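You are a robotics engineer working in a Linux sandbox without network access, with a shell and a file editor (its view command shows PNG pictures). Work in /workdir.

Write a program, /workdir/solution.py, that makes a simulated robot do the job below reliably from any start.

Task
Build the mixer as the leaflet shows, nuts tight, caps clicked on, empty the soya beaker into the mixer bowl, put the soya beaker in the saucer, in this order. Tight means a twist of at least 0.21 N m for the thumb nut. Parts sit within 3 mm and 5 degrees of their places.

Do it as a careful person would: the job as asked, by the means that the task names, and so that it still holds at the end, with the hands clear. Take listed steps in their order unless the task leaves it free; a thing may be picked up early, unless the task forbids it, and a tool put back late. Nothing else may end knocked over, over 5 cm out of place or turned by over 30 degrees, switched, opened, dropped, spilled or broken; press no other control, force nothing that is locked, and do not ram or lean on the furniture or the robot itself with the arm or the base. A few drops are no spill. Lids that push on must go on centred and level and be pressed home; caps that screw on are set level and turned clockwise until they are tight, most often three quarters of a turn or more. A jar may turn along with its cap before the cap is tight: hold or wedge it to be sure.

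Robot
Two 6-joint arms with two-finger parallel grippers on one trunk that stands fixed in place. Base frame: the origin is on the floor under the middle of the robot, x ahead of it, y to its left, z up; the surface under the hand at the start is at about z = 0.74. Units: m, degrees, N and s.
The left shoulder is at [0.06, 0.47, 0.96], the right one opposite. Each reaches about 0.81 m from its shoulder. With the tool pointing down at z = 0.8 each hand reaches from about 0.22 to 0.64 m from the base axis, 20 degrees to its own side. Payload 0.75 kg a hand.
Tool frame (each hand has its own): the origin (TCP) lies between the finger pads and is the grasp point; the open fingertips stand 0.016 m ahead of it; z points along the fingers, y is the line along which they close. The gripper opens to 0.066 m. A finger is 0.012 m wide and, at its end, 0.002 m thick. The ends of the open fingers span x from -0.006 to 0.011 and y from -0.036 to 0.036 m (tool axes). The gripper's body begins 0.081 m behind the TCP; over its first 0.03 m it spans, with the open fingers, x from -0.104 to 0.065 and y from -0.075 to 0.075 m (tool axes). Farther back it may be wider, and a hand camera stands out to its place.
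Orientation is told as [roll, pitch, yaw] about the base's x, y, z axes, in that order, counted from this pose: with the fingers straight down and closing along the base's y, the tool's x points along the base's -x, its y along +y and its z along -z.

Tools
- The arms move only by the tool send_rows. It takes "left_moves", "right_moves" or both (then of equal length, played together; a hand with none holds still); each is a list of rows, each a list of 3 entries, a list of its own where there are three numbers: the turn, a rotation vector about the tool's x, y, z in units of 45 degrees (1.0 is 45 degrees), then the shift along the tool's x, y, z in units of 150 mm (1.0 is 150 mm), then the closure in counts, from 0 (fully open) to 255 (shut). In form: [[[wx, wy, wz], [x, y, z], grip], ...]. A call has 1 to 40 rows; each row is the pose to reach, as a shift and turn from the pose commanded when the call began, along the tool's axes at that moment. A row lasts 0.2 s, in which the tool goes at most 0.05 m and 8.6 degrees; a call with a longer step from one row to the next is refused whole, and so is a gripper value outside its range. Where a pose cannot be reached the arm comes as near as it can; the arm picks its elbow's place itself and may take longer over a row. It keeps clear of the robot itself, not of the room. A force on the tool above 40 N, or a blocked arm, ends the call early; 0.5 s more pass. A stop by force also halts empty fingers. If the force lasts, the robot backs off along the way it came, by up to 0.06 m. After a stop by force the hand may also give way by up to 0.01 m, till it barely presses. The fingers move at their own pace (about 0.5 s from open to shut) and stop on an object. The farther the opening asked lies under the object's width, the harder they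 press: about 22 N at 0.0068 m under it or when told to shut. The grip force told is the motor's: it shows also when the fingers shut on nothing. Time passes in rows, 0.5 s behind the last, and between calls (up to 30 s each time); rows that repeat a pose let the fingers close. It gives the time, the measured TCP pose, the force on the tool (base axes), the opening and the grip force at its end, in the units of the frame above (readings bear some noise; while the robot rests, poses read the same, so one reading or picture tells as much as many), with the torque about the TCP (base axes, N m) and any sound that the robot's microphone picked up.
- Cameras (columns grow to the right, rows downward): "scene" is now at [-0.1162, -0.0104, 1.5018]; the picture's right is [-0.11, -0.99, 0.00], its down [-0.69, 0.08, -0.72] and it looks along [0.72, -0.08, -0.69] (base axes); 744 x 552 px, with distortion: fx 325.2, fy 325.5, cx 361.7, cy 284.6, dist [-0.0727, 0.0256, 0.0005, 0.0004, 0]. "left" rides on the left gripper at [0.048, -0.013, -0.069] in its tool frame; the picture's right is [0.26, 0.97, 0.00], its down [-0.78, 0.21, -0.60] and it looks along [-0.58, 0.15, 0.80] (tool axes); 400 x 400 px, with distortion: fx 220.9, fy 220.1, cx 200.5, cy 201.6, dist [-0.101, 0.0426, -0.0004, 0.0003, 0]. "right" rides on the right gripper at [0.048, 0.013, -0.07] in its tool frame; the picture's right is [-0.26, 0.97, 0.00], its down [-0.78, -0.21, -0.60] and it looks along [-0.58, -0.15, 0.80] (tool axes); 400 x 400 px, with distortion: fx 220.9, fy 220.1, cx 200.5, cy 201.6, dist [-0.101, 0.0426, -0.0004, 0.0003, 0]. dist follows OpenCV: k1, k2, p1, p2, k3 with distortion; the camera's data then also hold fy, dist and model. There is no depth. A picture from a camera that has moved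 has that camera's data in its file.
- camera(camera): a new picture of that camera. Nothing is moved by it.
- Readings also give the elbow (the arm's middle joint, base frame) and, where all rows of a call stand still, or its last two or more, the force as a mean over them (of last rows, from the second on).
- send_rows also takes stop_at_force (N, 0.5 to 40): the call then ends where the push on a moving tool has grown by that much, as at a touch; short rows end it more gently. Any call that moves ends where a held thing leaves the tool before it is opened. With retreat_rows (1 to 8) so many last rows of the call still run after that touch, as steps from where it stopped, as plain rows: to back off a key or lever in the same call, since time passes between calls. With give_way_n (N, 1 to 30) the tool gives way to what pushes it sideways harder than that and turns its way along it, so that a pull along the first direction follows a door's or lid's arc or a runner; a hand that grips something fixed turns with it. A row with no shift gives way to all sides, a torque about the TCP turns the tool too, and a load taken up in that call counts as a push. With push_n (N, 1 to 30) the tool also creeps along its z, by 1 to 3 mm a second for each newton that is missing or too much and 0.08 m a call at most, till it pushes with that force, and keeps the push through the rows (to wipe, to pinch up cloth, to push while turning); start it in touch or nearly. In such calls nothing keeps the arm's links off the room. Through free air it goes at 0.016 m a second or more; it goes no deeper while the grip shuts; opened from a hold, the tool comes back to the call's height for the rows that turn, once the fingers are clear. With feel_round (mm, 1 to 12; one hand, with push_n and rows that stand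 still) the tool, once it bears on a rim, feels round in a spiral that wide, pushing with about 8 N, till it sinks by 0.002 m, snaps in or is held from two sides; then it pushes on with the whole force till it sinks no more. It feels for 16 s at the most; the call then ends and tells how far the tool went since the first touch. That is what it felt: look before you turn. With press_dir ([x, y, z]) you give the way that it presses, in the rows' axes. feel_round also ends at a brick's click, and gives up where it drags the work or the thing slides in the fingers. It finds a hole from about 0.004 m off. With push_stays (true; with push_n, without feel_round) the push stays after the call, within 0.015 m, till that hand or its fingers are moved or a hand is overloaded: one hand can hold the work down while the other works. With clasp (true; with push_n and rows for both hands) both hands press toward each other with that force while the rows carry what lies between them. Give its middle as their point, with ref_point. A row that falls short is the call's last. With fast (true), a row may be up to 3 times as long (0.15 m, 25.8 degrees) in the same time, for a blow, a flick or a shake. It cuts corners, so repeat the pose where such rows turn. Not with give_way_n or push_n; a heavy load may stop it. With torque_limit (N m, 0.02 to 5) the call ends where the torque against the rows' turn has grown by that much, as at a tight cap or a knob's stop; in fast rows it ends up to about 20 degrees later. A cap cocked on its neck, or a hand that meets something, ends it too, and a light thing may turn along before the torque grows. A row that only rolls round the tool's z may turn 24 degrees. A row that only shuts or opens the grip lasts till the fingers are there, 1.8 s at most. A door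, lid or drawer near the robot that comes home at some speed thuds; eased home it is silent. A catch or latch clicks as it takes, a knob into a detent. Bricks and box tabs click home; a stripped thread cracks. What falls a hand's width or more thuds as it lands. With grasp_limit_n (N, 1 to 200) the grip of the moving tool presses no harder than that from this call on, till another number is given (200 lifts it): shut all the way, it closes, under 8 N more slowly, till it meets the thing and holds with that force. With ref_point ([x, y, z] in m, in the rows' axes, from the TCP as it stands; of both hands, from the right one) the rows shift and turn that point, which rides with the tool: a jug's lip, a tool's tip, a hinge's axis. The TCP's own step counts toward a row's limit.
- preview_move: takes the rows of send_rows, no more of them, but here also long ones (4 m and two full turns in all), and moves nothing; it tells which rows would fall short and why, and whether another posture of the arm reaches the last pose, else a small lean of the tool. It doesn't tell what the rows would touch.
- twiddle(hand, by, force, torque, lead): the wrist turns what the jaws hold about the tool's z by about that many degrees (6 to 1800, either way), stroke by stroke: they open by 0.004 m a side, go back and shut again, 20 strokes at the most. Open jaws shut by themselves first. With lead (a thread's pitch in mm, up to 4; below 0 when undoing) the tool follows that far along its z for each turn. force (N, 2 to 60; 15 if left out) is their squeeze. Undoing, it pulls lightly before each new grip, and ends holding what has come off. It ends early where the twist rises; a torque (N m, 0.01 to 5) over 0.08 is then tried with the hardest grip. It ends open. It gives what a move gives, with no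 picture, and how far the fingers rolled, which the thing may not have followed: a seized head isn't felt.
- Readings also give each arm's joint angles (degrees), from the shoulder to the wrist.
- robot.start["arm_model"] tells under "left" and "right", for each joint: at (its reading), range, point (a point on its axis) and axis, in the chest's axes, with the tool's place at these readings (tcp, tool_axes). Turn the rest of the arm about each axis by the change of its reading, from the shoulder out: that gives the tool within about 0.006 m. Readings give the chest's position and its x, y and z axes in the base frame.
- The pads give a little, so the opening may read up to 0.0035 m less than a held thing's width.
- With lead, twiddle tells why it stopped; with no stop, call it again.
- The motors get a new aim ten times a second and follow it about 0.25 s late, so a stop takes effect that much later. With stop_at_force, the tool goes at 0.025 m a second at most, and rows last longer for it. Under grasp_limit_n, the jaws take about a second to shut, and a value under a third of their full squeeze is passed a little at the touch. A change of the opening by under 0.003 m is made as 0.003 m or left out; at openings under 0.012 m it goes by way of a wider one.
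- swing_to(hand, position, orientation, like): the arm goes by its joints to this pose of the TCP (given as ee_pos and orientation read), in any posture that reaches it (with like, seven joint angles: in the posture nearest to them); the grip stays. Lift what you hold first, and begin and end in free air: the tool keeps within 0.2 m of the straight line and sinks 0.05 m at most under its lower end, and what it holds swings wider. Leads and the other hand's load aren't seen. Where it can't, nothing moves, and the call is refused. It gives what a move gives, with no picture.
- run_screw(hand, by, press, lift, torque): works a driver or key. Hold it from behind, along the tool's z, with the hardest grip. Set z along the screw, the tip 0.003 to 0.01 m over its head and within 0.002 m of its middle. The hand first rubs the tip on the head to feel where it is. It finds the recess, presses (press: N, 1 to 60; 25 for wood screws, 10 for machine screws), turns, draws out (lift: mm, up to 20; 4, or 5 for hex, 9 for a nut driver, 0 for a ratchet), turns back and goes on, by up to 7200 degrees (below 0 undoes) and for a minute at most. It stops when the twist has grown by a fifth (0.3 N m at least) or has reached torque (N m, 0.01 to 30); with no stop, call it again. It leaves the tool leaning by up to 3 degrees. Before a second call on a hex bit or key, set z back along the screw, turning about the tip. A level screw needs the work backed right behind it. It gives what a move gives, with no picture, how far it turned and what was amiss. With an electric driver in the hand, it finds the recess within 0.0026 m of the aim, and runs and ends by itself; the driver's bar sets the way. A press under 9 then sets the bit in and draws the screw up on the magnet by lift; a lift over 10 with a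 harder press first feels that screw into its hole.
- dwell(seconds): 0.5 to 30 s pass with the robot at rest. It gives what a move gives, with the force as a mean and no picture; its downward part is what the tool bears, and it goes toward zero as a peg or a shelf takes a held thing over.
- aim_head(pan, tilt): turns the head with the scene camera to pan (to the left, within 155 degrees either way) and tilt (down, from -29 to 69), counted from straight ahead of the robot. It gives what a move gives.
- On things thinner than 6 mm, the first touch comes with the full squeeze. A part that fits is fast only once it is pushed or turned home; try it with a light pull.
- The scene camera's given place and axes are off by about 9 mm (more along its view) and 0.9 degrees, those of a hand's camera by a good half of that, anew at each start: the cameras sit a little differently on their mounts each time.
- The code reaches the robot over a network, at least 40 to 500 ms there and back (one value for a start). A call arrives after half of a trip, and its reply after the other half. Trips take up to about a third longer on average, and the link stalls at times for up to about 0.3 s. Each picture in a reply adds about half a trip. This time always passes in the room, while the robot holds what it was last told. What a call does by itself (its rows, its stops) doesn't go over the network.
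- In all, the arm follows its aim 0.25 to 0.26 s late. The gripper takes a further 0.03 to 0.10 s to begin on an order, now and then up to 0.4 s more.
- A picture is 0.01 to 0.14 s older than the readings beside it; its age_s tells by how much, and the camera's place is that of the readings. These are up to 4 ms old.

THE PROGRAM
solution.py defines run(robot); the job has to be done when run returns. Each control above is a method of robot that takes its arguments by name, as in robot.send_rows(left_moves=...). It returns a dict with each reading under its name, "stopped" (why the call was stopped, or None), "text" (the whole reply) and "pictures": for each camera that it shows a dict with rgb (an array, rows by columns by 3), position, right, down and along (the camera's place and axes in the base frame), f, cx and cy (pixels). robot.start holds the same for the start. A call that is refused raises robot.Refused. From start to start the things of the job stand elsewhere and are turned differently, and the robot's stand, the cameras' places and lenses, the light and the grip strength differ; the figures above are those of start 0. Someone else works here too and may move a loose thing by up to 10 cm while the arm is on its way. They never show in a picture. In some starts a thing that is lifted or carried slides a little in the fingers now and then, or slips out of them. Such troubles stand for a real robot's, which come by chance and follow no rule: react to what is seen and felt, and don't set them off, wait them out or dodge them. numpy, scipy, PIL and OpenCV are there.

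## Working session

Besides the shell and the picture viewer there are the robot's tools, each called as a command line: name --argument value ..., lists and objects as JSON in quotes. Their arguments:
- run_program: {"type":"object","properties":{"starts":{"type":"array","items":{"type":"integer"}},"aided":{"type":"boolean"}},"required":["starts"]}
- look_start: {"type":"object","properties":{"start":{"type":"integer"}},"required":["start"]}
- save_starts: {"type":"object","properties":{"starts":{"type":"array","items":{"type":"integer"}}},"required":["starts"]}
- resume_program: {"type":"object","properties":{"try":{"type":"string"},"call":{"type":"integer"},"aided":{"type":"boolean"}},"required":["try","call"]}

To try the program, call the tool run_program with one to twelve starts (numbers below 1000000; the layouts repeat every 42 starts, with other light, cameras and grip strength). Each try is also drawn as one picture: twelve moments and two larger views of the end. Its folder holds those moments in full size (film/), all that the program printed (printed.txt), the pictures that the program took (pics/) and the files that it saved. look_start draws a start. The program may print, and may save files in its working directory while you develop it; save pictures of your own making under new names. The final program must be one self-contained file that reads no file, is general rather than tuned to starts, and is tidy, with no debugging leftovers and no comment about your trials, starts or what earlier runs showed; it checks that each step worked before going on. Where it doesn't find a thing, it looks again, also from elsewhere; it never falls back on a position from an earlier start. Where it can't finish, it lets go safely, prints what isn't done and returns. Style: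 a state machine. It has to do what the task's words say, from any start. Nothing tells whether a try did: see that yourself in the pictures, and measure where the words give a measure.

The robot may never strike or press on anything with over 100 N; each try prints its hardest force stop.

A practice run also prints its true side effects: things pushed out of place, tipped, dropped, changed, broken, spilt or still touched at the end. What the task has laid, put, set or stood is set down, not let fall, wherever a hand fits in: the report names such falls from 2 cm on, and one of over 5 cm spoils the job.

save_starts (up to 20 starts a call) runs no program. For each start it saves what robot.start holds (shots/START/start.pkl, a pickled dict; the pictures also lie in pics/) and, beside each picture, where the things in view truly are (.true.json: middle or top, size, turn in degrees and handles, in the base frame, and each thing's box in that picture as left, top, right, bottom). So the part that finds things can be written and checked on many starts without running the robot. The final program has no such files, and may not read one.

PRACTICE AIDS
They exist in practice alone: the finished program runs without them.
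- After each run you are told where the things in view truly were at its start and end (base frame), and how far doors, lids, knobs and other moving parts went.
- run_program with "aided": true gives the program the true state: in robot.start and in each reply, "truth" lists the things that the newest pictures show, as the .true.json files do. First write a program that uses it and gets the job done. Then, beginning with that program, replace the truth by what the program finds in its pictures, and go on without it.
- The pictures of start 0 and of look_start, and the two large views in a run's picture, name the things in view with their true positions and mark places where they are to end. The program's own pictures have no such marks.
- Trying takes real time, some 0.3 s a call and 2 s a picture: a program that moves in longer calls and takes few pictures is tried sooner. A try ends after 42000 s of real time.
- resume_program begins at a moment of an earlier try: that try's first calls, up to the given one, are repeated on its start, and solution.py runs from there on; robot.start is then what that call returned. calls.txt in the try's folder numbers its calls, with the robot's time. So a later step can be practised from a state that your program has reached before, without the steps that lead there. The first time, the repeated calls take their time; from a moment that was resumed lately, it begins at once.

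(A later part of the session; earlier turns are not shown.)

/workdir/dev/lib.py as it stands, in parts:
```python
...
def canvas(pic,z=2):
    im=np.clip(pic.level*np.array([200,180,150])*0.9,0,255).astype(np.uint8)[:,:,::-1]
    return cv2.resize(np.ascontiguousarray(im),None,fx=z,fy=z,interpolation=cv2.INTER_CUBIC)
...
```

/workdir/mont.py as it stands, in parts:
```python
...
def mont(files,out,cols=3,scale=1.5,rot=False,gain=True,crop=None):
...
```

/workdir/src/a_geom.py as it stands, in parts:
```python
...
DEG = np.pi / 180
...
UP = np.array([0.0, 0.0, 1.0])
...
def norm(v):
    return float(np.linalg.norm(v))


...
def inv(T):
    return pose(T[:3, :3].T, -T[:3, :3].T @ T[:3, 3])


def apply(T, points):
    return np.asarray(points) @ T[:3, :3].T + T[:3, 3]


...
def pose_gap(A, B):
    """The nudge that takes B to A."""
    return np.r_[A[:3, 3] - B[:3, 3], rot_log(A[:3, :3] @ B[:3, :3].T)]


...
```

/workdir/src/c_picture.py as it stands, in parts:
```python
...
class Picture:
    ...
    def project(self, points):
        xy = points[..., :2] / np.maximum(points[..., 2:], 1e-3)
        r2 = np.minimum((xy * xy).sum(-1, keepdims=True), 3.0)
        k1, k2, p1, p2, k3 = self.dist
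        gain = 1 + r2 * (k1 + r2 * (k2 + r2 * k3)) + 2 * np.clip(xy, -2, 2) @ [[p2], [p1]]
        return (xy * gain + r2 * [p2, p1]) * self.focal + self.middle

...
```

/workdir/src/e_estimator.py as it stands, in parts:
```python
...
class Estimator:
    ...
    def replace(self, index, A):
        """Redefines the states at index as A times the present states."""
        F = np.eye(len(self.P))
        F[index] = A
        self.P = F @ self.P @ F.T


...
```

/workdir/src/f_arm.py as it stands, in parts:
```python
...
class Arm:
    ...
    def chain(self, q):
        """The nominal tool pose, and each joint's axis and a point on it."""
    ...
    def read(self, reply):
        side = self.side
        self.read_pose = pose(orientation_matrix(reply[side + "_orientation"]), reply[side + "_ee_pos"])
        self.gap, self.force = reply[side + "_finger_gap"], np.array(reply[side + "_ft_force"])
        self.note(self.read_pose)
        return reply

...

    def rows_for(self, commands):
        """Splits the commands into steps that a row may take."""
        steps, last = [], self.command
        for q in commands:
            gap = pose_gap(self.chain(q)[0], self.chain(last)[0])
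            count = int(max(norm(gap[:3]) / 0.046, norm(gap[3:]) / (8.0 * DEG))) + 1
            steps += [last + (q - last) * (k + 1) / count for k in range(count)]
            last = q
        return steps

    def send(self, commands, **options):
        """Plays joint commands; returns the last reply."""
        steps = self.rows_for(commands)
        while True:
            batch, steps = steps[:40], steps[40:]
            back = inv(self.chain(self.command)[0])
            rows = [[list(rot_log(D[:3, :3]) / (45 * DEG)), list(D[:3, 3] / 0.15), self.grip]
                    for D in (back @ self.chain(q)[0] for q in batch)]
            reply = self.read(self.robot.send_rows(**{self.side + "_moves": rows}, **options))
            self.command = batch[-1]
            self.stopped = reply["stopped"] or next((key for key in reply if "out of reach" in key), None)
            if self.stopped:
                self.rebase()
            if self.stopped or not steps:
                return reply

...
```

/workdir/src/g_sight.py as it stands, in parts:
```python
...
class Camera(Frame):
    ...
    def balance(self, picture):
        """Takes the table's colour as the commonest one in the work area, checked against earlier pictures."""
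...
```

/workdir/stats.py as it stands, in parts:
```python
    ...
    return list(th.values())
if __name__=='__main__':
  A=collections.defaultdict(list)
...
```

```bash
cd /workdir && cat dev/models.py dev/x2.py dev/lib.py dev/build.py t10.py mont.py; cat shots/1/pics/*scene.true.json 2>/dev/null | head -60; ls shots/1 shots/1/*
```

```text
def m_stand(p):
    S=Shape(1.5)
    S.box((-p['a'],p['a']),(-p['b'],p['b']),(p['z0'],p['h']),'green',bevel=p['bev'])
    S.turned([(p['ro'],p['h']-1),(p['ro'],p['hr']),(p['ri'],p['hr']),(p['rb'],p['h']),(0,p['h'])],'green',creases=(1,2,3),solid=False)
    for x in(-p['px'],p['px']):
        S.turned([(p['pr'],p['h']),(p['pr'],p['top']-p['ch']),(p['pr']-p['cr'],p['top']),(0,p['top'])],'steel',x=x)
    return S.finish()
def m_bridge(p):
    S=Shape(1.0); h=p['h']
    S.box((-p['px'],p['px']),(-p['w'],p['w']),(0,h),'green')
    S.turned([(0,0),(p['R'],0),(p['R'],h),(0,h)],'green')
    S.turned([(p['R'],h),(p['rc'],h),(p['rc'],0)],'green',creases=(1,),solid=False)
    for x in(-p['px'],p['px']):
        S.turned([(0,0),(p['w'],0),(p['w'],h),(0,h)],'green',x=x)
        S.turned([(p['w'],h),(p['re'],h),(p['re'],0)],'green',x=x,creases=(1,),solid=False)
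    return S.finish()
MODELS={'mixer stand':(m_stand,dict(a=145,b=75,z0=0,h=12,bev=2,ro=63,hr=18,ri=59,rb=55,px=125,pr=4,top=137,ch=2,cr=1)),
'mixer bridge':(m_bridge,dict(h=10,px=125,w=14,R=21,rc=11,re=4.75)),
}
def truth_pose(t):
    return pose(rot_z(t['yaw']*DEG),[t['centre'][0],t['centre'][1],t['foot_top_z'][0]])
def cover(pic,M,gap):
    v,u=np.mgrid[0.5:pic.height:2,0.5:pic.width:2]
    far=apply(M,pic.rays(np.c_[u.ravel(),v.ravel()]))
    m=finger_shape(gap).hides(M[:3,3],far,0).reshape(u.shape).astype(np.uint8)
    pic.covered=cv2.dilate(cv2.resize(m,(pic.width,pic.height),interpolation=cv2.INTER_NEAREST),cv2.getStructuringElement(cv2.MORPH_ELLIPSE,(7,7)))
def calib(L,side):
    C=[e for e in L if e[0]=='cam' and e[1]==side and e[4]=='finger'][:5]
    M0=inv(tool_read(C[0][2],side))@Picture(C[0][3]['pictures'][side]).given_pose
    tc=np.median([table_colour(Picture(e[3]['pictures'][side])) for e in L if e[0]=='cam' and e[1]==side and e[4]=='rand'],0)
    T=inv(M0); P=np.diag([.0032,.0032,.0065,.006,.006,.006])**2
    for e in C:
        pic=Picture(e[3]['pictures'][side]); pic.balance(tc)
        f=Fit(pic,finger_shape(e[2][side+'_finger_gap']),T,P); T=f.pose; P=np.linalg.inv(np.linalg.inv(P)+f.information)
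    return M0,inv(T),tc
def bore(S,r,z,mat,up=True,x=0.):
    S.turned([(r+3,z),(r,z),(r,z-3)] if up else [(r,z+3),(r,z),(r+3,z)],mat,x=x,creases=(1,),solid=False); S.cones=[c for c in S.cones]
def m_sleeve(p):
    S=Shape(1.0); S.turned([(0,0),(p['r'],0),(p['r'],p['h']),(0,p['h'])],'black',bevel=p['bev']); bore(S,p['rb'],p['h'],'black'); return S.finish()
def m_bush(p):
    S=Shape(0.7); S.turned([(0,0),(p['rs'],0),(p['rs'],p['hs']),(0,p['hs'])][:3],'white',bevel=p['bs'])
    S.turned([(0,p['hs']),(p['r'],p['hs']),(p['r'],p['h']),(0,p['h'])],'white',bevel=p['bev'],creases=(2,)); bore(S,p['rb'],p['h'],'white'); return S.finish()
def m_nut(p):
    S=Shape(0.7); S.turned([(0,0),(p['r'],0),(p['r'],p['h']),(0,p['h'])],'brass',bevel=p['bev']); bore(S,p['rb'],p['h'],'brass'); bore(S,p['rb'],0,'brass',False); return S.finish()
def m_cap(mat):
    def f(p):
        S=Shape(0.6); S.turned([(0,0),(p['r'],0),(p['r'],p['h']-p['ch']),(p['r']-p['cr'],p['h']),(0,p['h'])],mat); bore(S,p['rb'],0,mat,False); return S.finish()
    return f
def m_crank(p):
    S=Shape(0.8); b=p['b']; S.box((-b,b),(-b,b),(0,p['h']),'steel',creases=True,bevel=.3); S.box((b-1,p['L']),(-p['w'],p['w']),(0,p['ha']),'steel',bevel=p['bev'],creases=True)
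    S.turned([(p['pr'],p['ha']),(p['pr'],p['top']-p['ch']),(p['pr']-p['cr'],p['top']),(0,p['top'])],'steel',x=p['px'])
    for k in range(4):
        R=rot_z(k*np.pi/2); t=np.linspace(-.8,.8,10)*p['s']
        S._edge(np.c_[0*t+p['s'],t,0*t+p['h']]@R.T,R[:,1],UP,-R[:,0],'steel',0,True); S.markings.append(len(S.pieces)-1)
    return S.finish()
def m_paddle(p):
    S=Shape(0.8); t=p['t']
    S.turned([(0,0),(p['rh'],0),(p['rh'],p['hh']-p['hc']),(p['rh']-p['hc'],p['hh']),(0,p['hh'])],'white')
    for k in range(4): S.hull(np.array([(x,y,z) for y in(-t,t) for x,z in((5,p['z0']),(p['x0'],p['z0']),(p['x1'],p['z1']),(5,p['z1']))])@rot_z(k*np.pi/2).T,'white')
    S.turned([(p['rs'],p['hh']),(p['rs'],p['zs']-1),(p['rs']-1,p['zs']),(0,p['zs'])],'steel')
    S.box((-p['s'],p['s']),(-p['s'],p['s']),(p['zs']-.5,p['zq']),'steel',creases=True)
    S.turned([(p['pr'],p['zq']-.5),(p['pr'],p['top']-p['ch']),(p['pr']-p['cr'],p['top']),(0,p['top'])],'steel')
    return S.finish()
def m_bowl(p):
    S=Shape(1.5); S.turned([(0,0),(p['r0'],0),(p['r1'],24),(p['r2'],48),(p['r'],p['h']),(0,p['h'])],'steel',creases=(4,),hollow=True)
    S.turned([(p['pr'],p['zf']),(p['pr'],p['top']-p['ch']),(p['pr']-p['cr'],p['top']),(0,p['top'])],'steel',solid=False)
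    S.turned([(p['rf']+5,p['zf']+10),(p['rf'],p['zf']),(0,p['zf'])],'steel',creases=(1,),solid=False)
    return S.finish()
def m_beaker(p):
    S=Shape(1.); S.turned([(0,0),(p['r0'],0),(p['r'],p['h']),(0,p['h'])],'orange',creases=(2,),hollow=True); return S.finish()
def m_saucer(p):
    S=Shape(1.); a=np.linspace(0,np.pi/2,5)
    ring=lambda w,r,z:np.vstack([np.c_[w-r+r*np.cos(a),w-r+r*np.sin(a),z+0*a]@rot_z(k*np.pi/2).T for k in range(4)])
    S.hull(np.vstack([ring(p['w'],p['r'],p['h']),ring(p['w0'],p['r']-(p['w']-p['w0']),0)]),'blue'); return S.finish()
def m_board(p):
    S=Shape(1.5); S.box((-p['a'],p['a']),(-p['b'],p['b']),(p['z0'],p['h']),'wood'); return S.finish()
MODELS['mixer stand'][1].update(a=145,b=75,z0=2.2,h=12.5,ro=62.7,hr=17.5,ri=58,rb=53.5,pr=3.8)
MODELS.update({'long sleeve':(m_sleeve,dict(r=10,h=95,bev=.3,rb=5)),
'shaft bush':(m_bush,dict(rs=10.5,hs=10,bs=1,r=15,h=20,bev=.7,rb=6.4)),
'thumb nut':(m_nut,dict(r=13.9,h=14,bev=1,rb=4)),
'shaft cap':(m_cap('black'),dict(r=9,h=16,ch=2.5,cr=2.5,rb=3.5)),
'crank cap':(m_cap('red'),dict(r=11,h=38,ch=2,cr=2,rb=4)),
'mixer crank':(m_crank,dict(b=12,h=12,L=79,w=8,ha=12,bev=1,pr=4,px=70,top=34,ch=4,cr=1,s=4.4)),
'mixer paddle':(m_paddle,dict(t=1.5,rh=10,hh=30,hc=2,z0=1,z1=24,x0=50,x1=58,rs=6,zs=106,s=4,zq=119,pr=3.5,top=133,ch=2,cr=1)),
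'mixer bowl':(m_bowl,dict(r0=54,r1=67,r2=78,r=87.5,h=72,pr=3,zf=2,top=14,ch=3,cr=1,rf=52)),
'soya beaker':(m_beaker,dict(r0=22,r=28.7,h=85)),
'saucer':(m_saucer,dict(w=47.5,r=18,h=12,w0=43)),
'peg board':(m_board,dict(a=105,b=55,h=8,z0=0)),
})
def truth_pose(t):
    R=rot_z(t['yaw']*DEG); p=np.array([t['centre'][0],t['centre'][1],t['foot_top_z'][0]])
    if t['name']=='mixer crank': p=p-R[:,0]*.0335
    return pose(R,p)
import pickle
def run(robot):
    np.set_printoptions(precision=2,suppress=True,linewidth=150)
    E=Estimator(); A={s:Arm(robot,E,s) for s in('left','right')}
    for s,a in A.items(): a.swing(pose(TOOL_DOWN,[0.33,-0.42*a.sign,1.08]))
    r=robot.dwell(seconds=1)
    for a in A.values(): a.read(r)
    C={s:Camera(robot,E,s,a) for s,a in A.items()}
    truth=lambda:[t for t in robot.camera(camera='scene')['truth'] if 'centre' in t]
    TR=truth(); print([t for t in TR if t['name']=='leaflet'])
    things=[]
    for t in TR:
        if t['name'] in('mixer stand','mixer bridge','peg board','saucer','soya beaker'):
            th=Thing(E,t['name'],MODELS[t['name']][0](MODELS[t['name']][1])); th.reset(E,truth_pose(t),variances([1,1,.2],[.05,.05,.6])); th.known=True; things.append(th)
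    LOG=[]; rng=np.random.default_rng(0)
    def goto(a,T):
        q=a.solve(T); up=lambda T,z:pose(T[:3,:3],np.r_[a.shoulder[:2]+(T[:2,3]-a.shoulder[:2])*.9,max(z,T[2,3])])
        w=[a.q]+[x for x in(a.solve(up(a.pose,.95),-.05),a.solve(up(T,.95),-.05)) if x is not None]+[q]
        a.follow(w[1:],rest=2)
    def look(side,tag):
        pic=C[side].shoot()
        res=[(t.name[-6:],observe(pic,t,things)) for t in things]
        LOG.append(dict(side=side,tag=tag,pic=pic,q=pic.q,cam=C[side].pose,tc=pic.rgb[0,0]/pic.level[0,0])); print(tag,[(n,r) for n,r in res if r is not None])
    def view(side,X,dist,zmin,n,tag,lean=45):
        a=A[side]; cam=C[side]; Ts=[]
        for k in range(3000):
            R=rot_z(rng.uniform(-3,3))@rot_x(rng.uniform(-15,15)*DEG)@rot_y(rng.uniform(-lean,25)*DEG)@TOOL_DOWN
            d=R@cam.local[:3,:3]@unit([0,rng.uniform(-.4,.2),1]); p=X-d*rng.uniform(*dist)-R@cam.local[:3,3]; T=pose(R,p); q=a.solve(T)
            if q is None or p[2]<zmin or abs(q[3])>1.2 or p[0]<.25 or p[0]>.66 or p[1]<-.62: continue
            if any(angle_between(d,e)<.5 for e,_ in Ts): continue
            body=apply(T,np.array([(x,y,z) for x in(-.104,-.05,0,.065) for y in(-.08,0,.08) for z in(-.08,)]+[(0,y,z) for y in(-.04,0,.04) for z in(.016,-.03)]))
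            if any((np.linalg.norm(body[:,:2]-t['centre'][:2],axis=1)<(.19 if t['name']=='mixer stand' else t['size'][0]*.5+.04))[body[:,2]<t['foot_top_z'][1]+.02].any() for t in TR if t['name']!='leaflet'): continue
            if body[:,0].max()>.72: continue
            Ts.append((d,T))
            if len(Ts)==n: break
        Ts.sort(key=lambda e:a.solve(e[1])[5])
        for d,T in Ts: goto(a,T); look(side,tag)
    for side in('right','left'):
        a=A[side]; home=a.pose
        for g in(.066,.03,.066):
            a.set_grip(g,2); print('calib',C[side].calibrate(C[side].shoot()),C[side].local[:3,3]*1e3)
        view(side,things[0].pose[:3,3],(.25,.4),.92,6,'mixer stand')
        print(a.errors[:6]/DEG,a.errors[12:]*1e3)
        for nm in(['mixer bridge','mixer paddle','mixer paddle top','long sleeve','shaft bush','mixer crank','thumb nut','shaft cap','crank cap'] if side=='right' else ['mixer bowl','soya beaker','saucer']):
            t=[t for t in TR if t['name']==nm.replace(' top','')][0]; X=np.array(t['centre'])+(.05*UP if 'top' in nm else 0); big=max(t['size'])>.08 and nm not in('mixer crank','mixer paddle top')
            view(side,X,(.17,.25) if big else (.11,.15),.785,5,nm)
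        goto(a,home)
    for l in LOG:
        p=l.pop('pic'); l['cam2']=C[l['side']].pose_for(p); l['cv']=p.covered; l['rgb']=p.rgb.astype(np.float16); l['lens']=(p.focal,p.middle,p.dist)
    pickle.dump((LOG,TR,truth(),{t.name:t.pose for t in things}),open('log.pkl','wb'))
import glob,pickle,time,sys,os,json
os.environ.setdefault('OMP_NUM_THREADS','1'); os.environ.setdefault('OPENBLAS_NUM_THREADS','1')
for _f in sorted(glob.glob('/workdir/src/*.py')):
    exec(compile(open(_f).read(),_f,'exec'))
sys.path.insert(0,'/workdir')
from mont import mont
from plot import panel,grid
np.set_printoptions(precision=3,suppress=True,linewidth=190)
def canvas(pic,z=2):
    im=np.clip(pic.level*np.array([200,180,150])*0.9,0,255).astype(np.uint8)[:,:,::-1]
    return cv2.resize(np.ascontiguousarray(im),None,fx=z,fy=z,interpolation=cv2.INTER_CUBIC)
def dots(im,px,col,z=2):
    for u,v in px:
        u=int(round((u+.5)*z-.5));v=int(round((v+.5)*z-.5))
        if 0<=u<im.shape[1]-1 and 0<=v<im.shape[0]-1: im[v:v+(2 if z>1.9 else 1),u:u+(2 if z>1.9 else 1)]=col
from scipy.spatial import cKDTree
def tool_read(r,side):
    return pose(Rotation.from_euler('xyz',r[side+'_orientation'],degrees=True).as_matrix()@TOOL_DOWN,r[side+'_ee_pos'])
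def shape_jac(fit,shapes,h):
    """normal displacement (px) of the fit's samples per unit parameter"""
    c=fit.seen; T=fit.pose; back=inv(T); eye=back[:3,3]
    base=fit.shape.outline(eye); idx=cKDTree(base[:,:3]).query(apply(back,c.points))[1]
    key=lambda r: np.c_[r[:,:3],r[:,3:9]*2e-3*np.array([0,0,0,1,1,1])]
    B=base[idx]; p0=fit.picture.project(apply(T,B[:,:3])); cols=[]
    for s in shapes:
        R=s.outline(eye); d,j=cKDTree(key(R)).query(key(B))
        dp=R[j,:3]-B[:,:3]; dp-=B[:,3:6]*(dp*B[:,3:6]).sum(1,keepdims=True)
        cols.append(np.where(d<2.5e-3,((fit.picture.project(apply(T,B[:,:3]+dp))-p0)*c.normal).sum(1)/h,0))
    return np.array(cols).T
def resid(fit):
    """residual of samples at the final pose, weights"""
    c=fit.contour(fit.pose); place,trust,gate,inner=fit.profiles(c); vote=trust*gate/(1+(place/1.5)**2)**2
    b=vote.argmax(1); r=np.arange(c.count); fit.seen=c
    return place[r,b],vote[r,b]
def table_colour(pic):
    px=pic.rgb.reshape(-1,3)[::7]+1; a=np.log(px[:,0]/px[:,1]); b=np.log(px[:,1]/px[:,2])
    return np.median(px[(px.mean(1)>60)&(a>-.1)&(a<.4)&(b>0.0)&(b<.6)],0)
import sys,glob
parts=[open(f).read().rstrip('\n')+'\n\n\n' for f in sorted(glob.glob('/workdir/src/*.py'))]
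parts+=[open(f).read().rstrip('\n')+'\n\n\n' for f in sys.argv[1:]]
open('/workdir/solution.py','w').write(''.join(parts).rstrip('\n')+'\n')
exec(open('dev/lib.py').read()); exec(open('dev/models.py').read())

FREE={'mixer stand':'a b z0 h ro hr ri rb pr top'.split(),'mixer bridge':'w R rc re px'.split()}
V=[]
for st in (1,7,8,17):
    L=pickle.load(open(f'runs/014_start{st}/log.pkl','rb'))
    tr={t['name']:truth_pose(t) for t in L[1][1]['truth'] if t['name'] in FREE and 'centre' in t}
    for side in('right','left'):
        M0,M,tc=calib(L,side); cv=None
        for k,e in enumerate(L):
            if not(e[0]=='cam' and e[1]==side and e[4]!='finger'): continue
            pic=Picture(e[3]['pictures'][side]); pic.balance(tc)
            if cv is None: cover(pic,M,.066); cv=pic.covered
            V.append(dict(st=st,side=side,k=k,tag=e[4],reply=e[2],data=e[3]['pictures'][side],tc=tc,cv=cv,M=M,M0=M0,cam=tool_read(e[2],side)@M,tr=tr,qs=[x[2] for x in L[max(2,k-2):k] if x[0]=='go']))
def getpic(v):
    pic=Picture(v['data']); pic.balance(v['tc']); pic.covered=v['cv']; return pic
S=m_stand(MODELS['mixer stand'][1])
for v in V:
    T=inv(v['cam'])@v['tr']['mixer stand']; A=np.eye(6); A[:3,3:]=-skew(T[:3,3]-[0,0,-.1])
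    f=Fit(getpic(v),S,T,A@np.diag([.01]*3+[.04]*3)**2@A.T); v['cam']=v['tr']['mixer stand']@inv(f.pose); v['sup']=f.support
for it in range(5):
    SH={k:f(p) for k,(f,p) in MODELS.items() if k in FREE}
    PS={k:[MODELS[k][0]({**MODELS[k][1],n:MODELS[k][1][n]+.2}) for n in FREE[k]] for k in FREE}
    off={}; n=0
    for k in FREE: off[k]=n; n+=len(FREE[k])
    for st in(1,7,8,17): off[st]=n; n+=3
    H=np.zeros((n,n)); g=np.zeros(n); keep=[]
    for v in V:
        pic=getpic(v); Js=[];rs=[];ws=[]
        for k in FREE:
            T=inv(v['cam'])@v['tr'][k]
            f=Fit(pic,SH[k],T,np.eye(6)*1e-13)
            if not f.length: continue
            r,w=resid(f); c=f.seen; J=np.zeros((c.count,n+6))
            if it==0 and k=='mixer bridge':
                f2=Fit(pic,SH[k],T,np.diag([.003]*3+[.01]*3)**2)
                if f2.length and f2.support>.6: r=c.jacobian@pose_gap(f2.pose,T)
            J[:,off[k]:off[k]+len(FREE[k])]=shape_jac(f,PS[k],.2)
            A=np.eye(6); A[:3,3:]=-skew(T[:3,3]); J[:,n:]=c.jacobian@A
            if k=='mixer bridge':
                Rc=v['cam'][:3,:3].T; B=np.zeros((6,3)); B[:3,:2]=Rc[:,:2]; B[3:,2]=Rc[:,2]; J[:,off[v['st']]:off[v['st']]+3]=c.jacobian@B
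            Js.append(J);rs.append(r);ws.append(w)
        J=np.vstack(Js);r=np.concatenate(rs);w=np.concatenate(ws); h=(J.T*w)@J; b=J.T@(w*r); h[n:,n:]+=np.eye(6)*1e3
        Hi=np.linalg.inv(h[n:,n:]); H+=h[:n,:n]-h[:n,n:]@Hi@h[n:,:n]; g+=b[:n]-h[:n,n:]@Hi@b[n:]; keep.append((Hi,h[n:,:n],b[n:])); v['H']=h[n:,n:]; v['rms']=np.sqrt((w*r*r).sum()/w.sum())
    d=np.linalg.solve(H+np.eye(n),g)
    for k in FREE:
        for i,nm in enumerate(FREE[k]): MODELS[k][1][nm]+=d[off[k]+i]
        print(k,{a:round(float(b),2) for a,b in MODELS[k][1].items()})
    for st in(1,7,8,17):
        tr=[v for v in V if v['st']==st][0]['tr']; x=d[off[st]:off[st]+3]; tr['mixer bridge']=nudged(tr['mixer bridge'],np.r_[x[:2],0,0,0,x[2]])
    for v,(Hi,hb,b) in zip(V,keep):
        x=Hi@(b-hb@d); v['cam']=v['cam']@inv(pose(rot_exp(x[3:]),x[:3]))
    print(np.percentile([v['rms'] for v in V],[10,50,90,100]))
for v in V: del v['data'],v['cv']
pickle.dump(V,open('dev/views.pkl','wb'))
import cv2,numpy as np,glob,sys
def mont(files,out,cols=3,scale=1.5,rot=False,gain=True,crop=None):
    ims=[]
    for f in files:
        im=cv2.imread(f) if isinstance(f,str) else f
        if crop: im=im[crop[1]:crop[3],crop[0]:crop[2]]
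        if gain: im=np.clip(im*(200/max(60,np.percentile(im,97))),0,255).astype(np.uint8)
        im=cv2.resize(im,None,fx=scale,fy=scale,interpolation=cv2.INTER_CUBIC)
        if rot: im=cv2.rotate(im,cv2.ROTATE_180)
        if isinstance(f,str): cv2.putText(im,f.split('/')[-1][:-4],(5,18),0,0.6,(0,255,255),2)
        ims.append(im)
    h=max(i.shape[0] for i in ims); w=max(i.shape[1] for i in ims)
    ims=[cv2.copyMakeBorder(i,0,h-i.shape[0],0,w-i.shape[1],0) for i in ims]
    while len(ims)%cols: ims.append(np.zeros_like(ims[0]))
    cv2.imwrite(out,np.vstack([np.hstack(ims[i:i+cols]) for i in range(0,len(ims),cols)]))
{"time_s": 0.0, "things": [{"name": "mixer stand", "centre": [0.44, -0.045, 0.808], "size": [0.29, 0.15, 0.137], "yaw": -90.0, "tilt": 0, "foot_top_z": [0.74, 0.877], "box": [304, 234, 419, 300]}, {"name": "mixer bowl", "centre": [0.573, 0.257, 0.776], "size": [0.175, 0.175, 0.072], "yaw": 89.0, "tilt": 0, "foot_top_z": [0.74, 0.812], "box": [213, 208, 278, 259]}, {"name": "mixer paddle", "centre": [0.53, -0.303, 0.807], "size": [0.116, 0.116, 0.133], "yaw": 82.0, "tilt": 0, "foot_top_z": [0.74, 0.873], "box": [428, 216, 469, 254]}, {"name": "mixer bridge", "centre": [0.264, -0.048, 0.745], "size": [0.278, 0.042, 0.01], "yaw": -90.0, "tilt": 0, "foot_top_z": [0.74, 0.75], "box": [308, 321, 426, 342]}, {"name": "long sleeve", "centre": [0.319, -0.241, 0.795], "size": [0.02, 0.02, 0.095], "yaw": -94.0, "tilt": 0, "foot_top_z": [0.748, 0.843], "box": [439, 278, 454, 308]}, {"name": "long sleeve", "centre": [0.314, -0.301, 0.795], "size": [0.02, 0.02, 0.095], "yaw": -94.0, "tilt": 0, "foot_top_z": [0.748, 0.843], "box": [462, 278, 480, 307]}, {"name": "shaft bush", "centre": [0.443, -0.451, 0.75], "size": [0.03, 0.03, 0.02], "yaw": 144.0, "tilt": 0, "foot_top_z":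 [0.74, 0.76], "box": [502, 253, 514, 265]}, {"name": "mixer crank", "centre": [0.286, -0.558, 0.757], "size": [0.091, 0.024, 0.034], "yaw": 137.0, "tilt": 0, "foot_top_z": [0.74, 0.774], "box": [559, 291, 580, 321]}, {"name": "thumb nut", "centre": [0.316, -0.392, 0.755], "size": [0.028, 0.028, 0.014], "yaw": -27.0, "tilt": 0, "foot_top_z": [0.748, 0.762], "box": [496, 293, 508, 305]}, {"name": "thumb nut", "centre": [0.531, -0.506, 0.747], "size": [0.028, 0.028, 0.014], "yaw": 65.0, "tilt": 0, "foot_top_z": [0.74, 0.754], "box": [511, 231, 522, 240]}, {"name": "shaft cap", "centre": [0.329, -0.099, 0.748], "size": [0.018, 0.018, 0.016], "yaw": 1.0, "tilt": 0, "foot_top_z": [0.74, 0.756], "box": [381, 301, 389, 310]}, {"name": "crank cap", "centre": [0.416, -0.391, 0.751], "size": [0.022, 0.022, 0.038], "yaw": 17.0, "tilt": 90, "foot_top_z": [0.74, 0.762], "box": [483, 261, 497, 277]}, {"name": "soya beaker", "centre": [0.316, 0.16, 0.783], "size": [0.058, 0.057, 0.085], "yaw": 166.0, "tilt": 0, "foot_top_z": [0.74, 0.825], "box": [260, 291, 290, 328]}, {"name": "saucer", "top": [0.297, 0.333, 0.744], "size": [0.089, 0.089], "yaw": 33.0}, {"name": "saucer", "centre": [0.297, 0.333, 0.746], "size": [0.095, 0.095, 0.012], "yaw": 33.0, "tilt": 0, "foot_top_z": [0.74, 0.752], "box": [185, 310, 232, 353]}, {"name": "peg board", "centre": [0.285, -0.314, 0.753], "size": [0.21, 0.11, 0.026], "yaw": -94.0, "tilt": 0, "foot_top_z": [0.74, 0.766], "box": [429, 294, 523, 336]}]}shots/1/start.pkl

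shots/1:
pics
start.pkl

shots/1/pics:
000_left.json
000_left.png
000_left.true.json
000_right.json
000_right.png
000_right.true.json
000_scene.json
000_scene.png
000_scene.true.json
```

```bash
cd /workdir && python - <<'E'
import re
s=open('src/f_arm.py').read()
old=s[s.index("    def rows_for"):s.index("    def send(")]
new='''    def rows_for(self, commands):
        """Splits the commands into steps that a row may take."""
        steps, last = [], self.command
        for q in commands:
            count, load = 0, 1.0
            while load >= 1:
                count = int(max(count, 1) * load - 1e-9) + 1
                part = [last + (q - last) * k / count for k in range(count + 1)]
                tools = [self.chain(p)[0] for p in part]
                gaps = [pose_gap(a, b) for a, b in zip(tools, tools[1:])]
                load = max(max(norm(gap[:3]) / 0.048, norm(gap[3:]) / (8.3 * DEG)) for gap in gaps)
            steps += part[1:]
            last = q
        return steps

'''
open('src/f_arm.py','w').write(s.replace(old,new))
E
python dev/build.py dev/models.py dev/x2.py; ls start0/pics v | head -80
```

```text
start0/pics:
000_left.json
000_left.png
000_right.json
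000_right.png
000_scene.json
000_scene.png

v:
a.png
b.png
c.png
m0.png
m1.png
```

run_program --starts '[8,17]' --aided true

```text
start 8: the program ran to its end; ended at 367 s after 154 calls; force stops 0; side effects: none; picture: runs/018_start8/film.png
truly, at the start (base frame, m): mixer stand middle [0.454, -0.064, 0.808], turned 79.0 degrees; mixer bowl middle [0.534, 0.247, 0.776], turned 163.0 degrees; mixer paddle middle [0.581, -0.298, 0.807], turned 180.0 degrees; mixer bridge middle [0.268, -0.053, 0.745], turned -93.0 degrees; long sleeve middle [0.294, -0.269, 0.795], turned -90.0 degrees; long sleeve middle [0.294, -0.329, 0.795], turned -90.0 degrees; shaft bush middle [0.549, -0.433, 0.75], turned 96.0 degrees; mixer crank middle [0.469, -0.507, 0.757], turned 73.0 degrees; thumb nut middle [0.364, -0.298, 0.747], turned -62.0 degrees; thumb nut middle [0.439, -0.266, 0.747], turned -115.0 degrees; shaft cap middle [0.373, -0.352, 0.748], turned 172.0 degrees; crank cap middle [0.486, -0.367, 0.751], turned 171.0 degrees; soya beaker middle [0.375, 0.152, 0.783], turned -86.0 degrees; saucer top [0.32, 0.267, 0.744], turned 160.0 degrees; saucer middle [0.32, 0.267, 0.746], turned 160.0 degrees; peg board middle [0.266, -0.344, 0.753], turned -90.0 degrees
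truly, at the end (base frame, m): mixer stand middle [0.454, -0.064, 0.808], turned 79.0 degrees; mixer bowl middle [0.534, 0.247, 0.776], turned 163.0 degrees; mixer paddle middle [0.581, -0.298, 0.807], turned 180.0 degrees; mixer bridge middle [0.268, -0.053, 0.745], turned -93.0 degrees; long sleeve middle [0.294, -0.269, 0.795], turned -90.0 degrees; long sleeve middle [0.294, -0.329, 0.795], turned -90.0 degrees; shaft bush middle [0.549, -0.433, 0.75], turned 96.0 degrees; mixer crank middle [0.469, -0.507, 0.757], turned 73.0 degrees; thumb nut middle [0.364, -0.298, 0.747], turned -62.0 degrees; thumb nut middle [0.439, -0.266, 0.747], turned -115.0 degrees; shaft cap middle [0.373, -0.352, 0.748], turned 172.0 degrees; crank cap middle [0.486, -0.367, 0.751], turned 171.0 degrees; soya beaker middle [0.375, 0.152, 0.783], turned -86.0 degrees; saucer top [0.32, 0.267, 0.744], turned 160.0 degrees; peg board middle [0.266, -0.344, 0.753], turned -90.0 degrees; saucer middle [0.32, 0.267, 0.746], turned 160.0 degrees
]
shaft bush [(' stand', True), ('bridge', True), (' board', True)]
shaft bush [(' stand', True), ('beaker', True), ('saucer', True)]
shaft bush []
shaft bush []
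shaft bush [(' board', True)]
mixer crank [(' stand', True), ('bridge', True), (' board', True)]
mixer crank [(' stand', True), ('bridge', True), ('beaker', True), (' board', True), ('saucer', True)]
mixer crank []
mixer crank [(' board', True)]
mixer crank [(' board', True)]
thumb nut [(' stand', True), (' board', True)]
thumb nut [(' stand', True), ('bridge', True), (' board', True)]
shaft cap [(' stand', True), ('bridge', True), ('beaker', True), (' board', True), ('saucer', True)]
shaft cap [(' board', True)]
shaft cap [(' board', True)]
crank cap [(' stand', True), ('bridge', True), ('beaker', True), ('saucer', True)]
crank cap []
crank cap []
crank cap [(' stand', True), (' board', True)]
calib True [ 46.55 -13.77 -68.77]
calib True [ 46.46 -13.67 -68.83]
calib True [ 46.47 -13.74 -68.84]
mixer stand [(' stand', True), ('bridge', True), ('beaker', True), (' board', True), ('saucer', True)]
mixer stand [(' stand', True), ('bridge', True), ('beaker', True), ('saucer', True)]
mixer stand [(' stand', True), ('bridge', True), ('beaker', True)]
mixer stand [(' stand', True), ('bridge', True), ('beaker', True), (' board', True)]
mixer stand [(' stand', True), ('bridge', True), (' board', True)]
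[ 0.73 -0.05 -0.33 -1.7  -0.1  -1.4 ] [-3.15  0.3   0.84]
mixer bowl [(' stand', True), ('bridge', True), ('beaker', True), ('saucer', True)]
mixer bowl [('beaker', True), ('saucer', True)]
mixer bowl []
mixer bowl [(' stand', True), ('beaker', True)]
mixer bowl [(' stand', True), ('bridge', True), ('beaker', True), (' board', True), ('saucer', True)]
soya beaker [(' stand', True), ('bridge', True), ('beaker', True), ('saucer', True)]
soya beaker [(' stand', True), ('bridge', True), ('beaker', True), ('saucer', True)]
soya beaker [(' stand', True), ('bridge', True), ('beaker', True), ('saucer', True)]
soya beaker [(' stand', True), ('bridge', True), ('beaker', True), (' board', True), ('saucer', True)]
soya beaker [(' stand', True), ('bridge', True), ('beaker', True), (' board', True), ('saucer', True)]
saucer [('beaker', True), ('saucer', True)]
saucer [('beaker', True), ('saucer', True)]
saucer [(' stand', True), ('beaker', True), ('saucer', True)]
saucer [(' stand', True), ('bridge', True), ('beaker', True), (' board', True), ('saucer', True)]
saucer [(' stand', True), ('bridge', True), ('saucer', True)]

start 17: the program ran to its end; ended at 416 s after 152 calls; force stops 1, the hardest at 40 N; side effects: none; picture: runs/018_start17/film.png
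truly, at the start (base frame, m): mixer stand middle [0.477, -0.072, 0.808], turned -77.0 degrees; mixer bowl middle [0.516, 0.336, 0.776], turned -34.0 degrees; mixer paddle middle [0.491, -0.327, 0.807], turned 85.0 degrees; mixer bridge middle [0.265, -0.058, 0.745], turned -86.0 degrees; long sleeve middle [0.326, -0.271, 0.795], turned -95.0 degrees; long sleeve middle [0.321, -0.331, 0.795], turned -95.0 degrees; shaft bush middle [0.316, -0.434, 0.758], turned 51.0 degrees; mixer crank middle [0.465, -0.489, 0.757], turned 126.0 degrees; thumb nut middle [0.326, -0.004, 0.747], turned 35.0 degrees; thumb nut middle [0.336, -0.094, 0.747], turned 136.0 degrees; shaft cap middle [0.386, -0.425, 0.748], turned -15.0 degrees; crank cap middle [0.552, -0.531, 0.751], turned -84.0 degrees; soya beaker middle [0.283, 0.185, 0.783], turned -90.0 degrees; saucer top [0.284, 0.292, 0.744], turned 169.0 degrees; saucer middle [0.284, 0.292, 0.746], turned 169.0 degrees; peg board middle [0.292, -0.343, 0.753], turned -95.0 degrees
truly, at the end (base frame, m): mixer stand middle [0.477, -0.072, 0.808], turned -77.0 degrees; mixer bowl middle [0.516, 0.336, 0.776], turned -34.0 degrees; mixer paddle middle [0.491, -0.327, 0.807], turned 85.0 degrees; mixer bridge middle [0.265, -0.058, 0.745], turned -86.0 degrees; long sleeve middle [0.326, -0.271, 0.795], turned -95.0 degrees; long sleeve middle [0.321, -0.331, 0.795], turned -95.0 degrees; shaft bush middle [0.316, -0.434, 0.758], turned 51.0 degrees; mixer crank middle [0.465, -0.489, 0.757], turned 126.0 degrees; thumb nut middle [0.313, 0.056, 0.747], turned 33.0 degrees; thumb nut middle [0.336, -0.094, 0.747], turned 136.0 degrees; shaft cap middle [0.386, -0.425, 0.748], turned -15.0 degrees; crank cap middle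 [0.552, -0.531, 0.751], turned -84.0 degrees; soya beaker middle [0.283, 0.185, 0.783], turned -90.0 degrees; saucer top [0.284, 0.292, 0.744], turned 169.0 degrees; peg board middle [0.292, -0.343, 0.753], turned -95.0 degrees; saucer middle [0.284, 0.292, 0.746], turned 169.0 degrees
ve [(' stand', True), ('bridge', True), ('beaker', True), (' board', True), ('saucer', True)]
long sleeve [(' stand', True), ('bridge', True), ('beaker', True), (' board', True)]
long sleeve [(' stand', True), (' board', True)]
long sleeve [(' stand', True), ('bridge', True), (' board', True)]
shaft bush [(' stand', True), ('bridge', True), (' board', True)]
shaft bush [(' board', True)]
shaft bush [(' board', True)]
shaft bush [(' board', True)]
shaft bush [(' board', True)]
mixer crank [('bridge', False), (' board', True)]
mixer crank [(' stand', True), (' board', True)]
mixer crank []
mixer crank []
mixer crank [(' board', True)]
thumb nut [(' stand', True), ('bridge', True)]
shaft cap [(' stand', True), ('bridge', False), ('beaker', True), (' board', True), ('saucer', True)]
shaft cap [(' stand', True), (' board', True)]
shaft cap [(' stand', True), (' board', True)]
shaft cap [(' board', True)]
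shaft cap [(' board', True)]
crank cap [(' stand', True), ('bridge', True), ('beaker', True), ('saucer', True)]
crank cap []
crank cap []
crank cap [(' board', True)]
crank cap []
calib True [ 42.71 -13.57 -73.13]
calib True [ 42.7  -13.57 -73.12]
calib True [ 42.7  -13.63 -73.07]
mixer stand [(' stand', True), ('bridge', True), ('beaker', True), (' board', True), ('saucer', True)]
mixer stand [(' stand', True), (' board', True)]
mixer stand [(' stand', True), ('bridge', True), (' board', True)]
mixer stand [(' stand', True), ('bridge', True), (' board', True)]
[ 0.59 -0.06 -0.16 -0.68 -0.11 -4.07] [-4.67 -2.11  0.42]
mixer bowl []
mixer bowl []
mixer bowl [(' stand', True)]
mixer bowl [(' stand', True), ('bridge', True), ('beaker', True), (' board', True)]
mixer bowl [('bridge', True), ('beaker', True), ('saucer', True)]
soya beaker [('bridge', True), ('beaker', True), ('saucer', True)]
soya beaker [('bridge', True), ('beaker', True), ('saucer', True)]
soya beaker [(' stand', True), ('bridge', True), ('beaker', True), (' board', True), ('saucer', True)]
soya beaker [(' stand', True), ('bridge', True), ('beaker', True), (' board', True), ('saucer', True)]
soya beaker [(' stand', True), ('bridge', True), ('beaker', True), (' board', True), ('saucer', True)]
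saucer [('beaker', True), ('saucer', True)]
saucer [('beaker', True), ('saucer', True)]
saucer [(' stand', True), ('bridge', True), ('beaker', True), (' board', True), ('saucer', True)]
saucer [('beaker', True), ('saucer', True)]
saucer [(' stand', True), ('bridge', True), ('beaker', True), ('saucer', True)]
```

```bash
cd /workdir && cat > t15.py <<'E'
exec(open('dev/lib.py').read()); exec(open('dev/models.py').read())
def load(run):
    LOG,TR,TE,PO=pickle.load(open(run+'/log.pkl','rb'))
    for l in LOG:
        p=Picture.__new__(Picture); p.rgb=l['rgb'].astype(np.float32); p.height,p.width=p.rgb.shape[:2]; p.focal,p.middle,p.dist=l['lens']; p.covered=l['cv']; p.cache={}; p.balance(l['tc']); l['pic']=p
    return LOG,TR,TE
if __name__=='__main__':
    runs=sys.argv[1].split(','); tags=sys.argv[2].split(','); ims=[]
    for run in runs:
        LOG,TR,TE=load('runs/'+run)
        for l in LOG:
            if l['tag'] in tags:
                nm=l['tag'].replace(' top','')
                t=[t for t in TE if t['name']==nm][0]; X=np.array(t['centre'])+(.05*UP if 'top' in l['tag'] else 0)
                p=l['pic']; P=apply(inv(l['cam2']),X); u,v=p.project(P); r=int(min(110,max(t['size'] if 'top' not in l['tag'] else [.05])*.7*220/P[2]+10))
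                im=canvas(p,1); im=cv2.copyMakeBorder(im,200,200,200,200,0)[int(v)+200-r:int(v)+200+r,int(u)+200-r:int(u)+200+r]
                ims.append(cv2.resize(im,(220,220),interpolation=cv2.INTER_CUBIC))
    mont(ims,'v/a.png',cols=int(sys.argv[3]) if len(sys.argv)>3 else 6,scale=1,gain=False); print(len(ims))
E
python t15.py 018_start8,018_start17 "shaft bush,mixer crank,thumb nut" 6
```

```text
23
```

View /workdir/v/a.png

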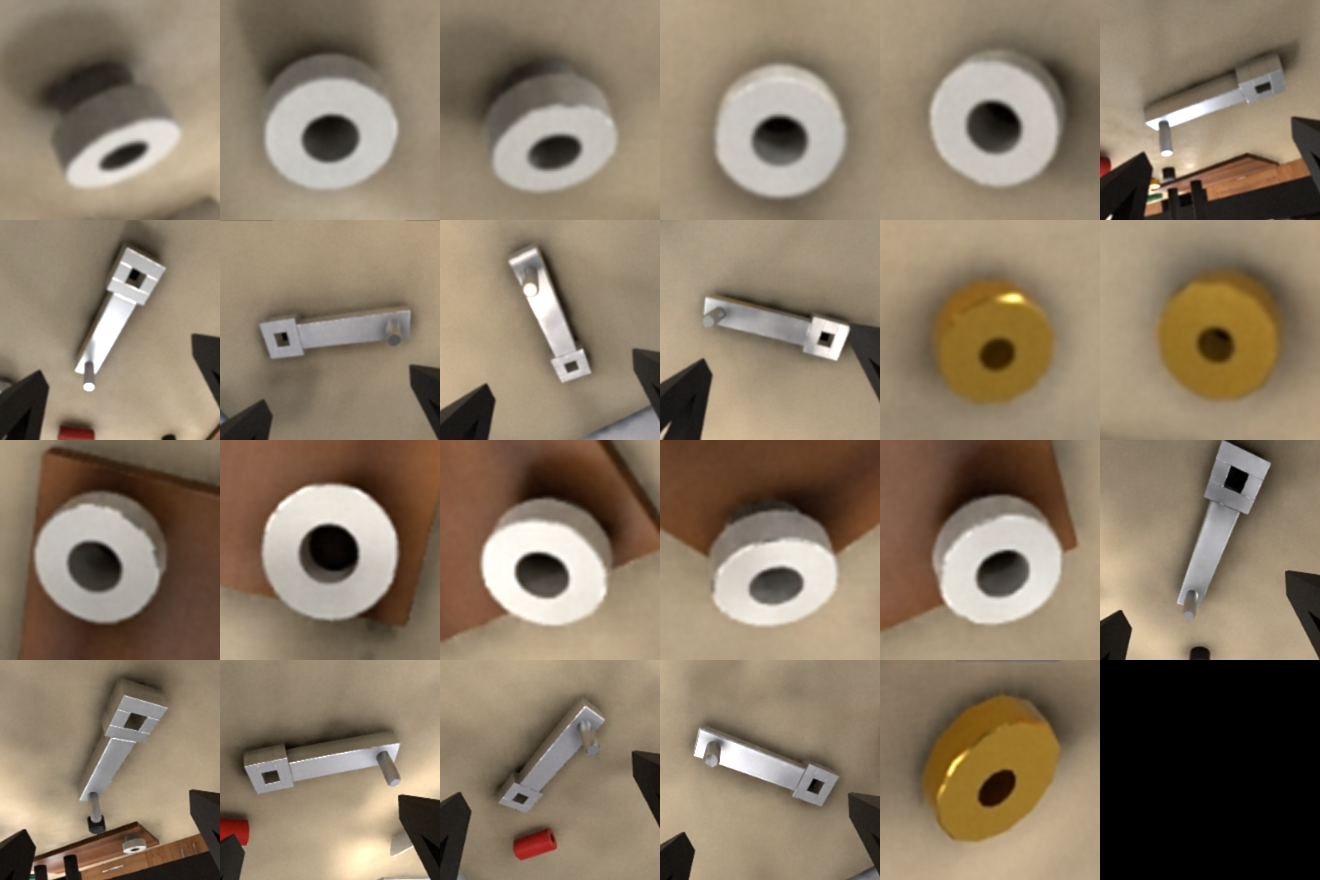

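```bash
cd /workdir && python t15.py 018_start8,018_start17 "mixer paddle,mixer paddle top,shaft cap,crank cap" 7
```

```text
37
```

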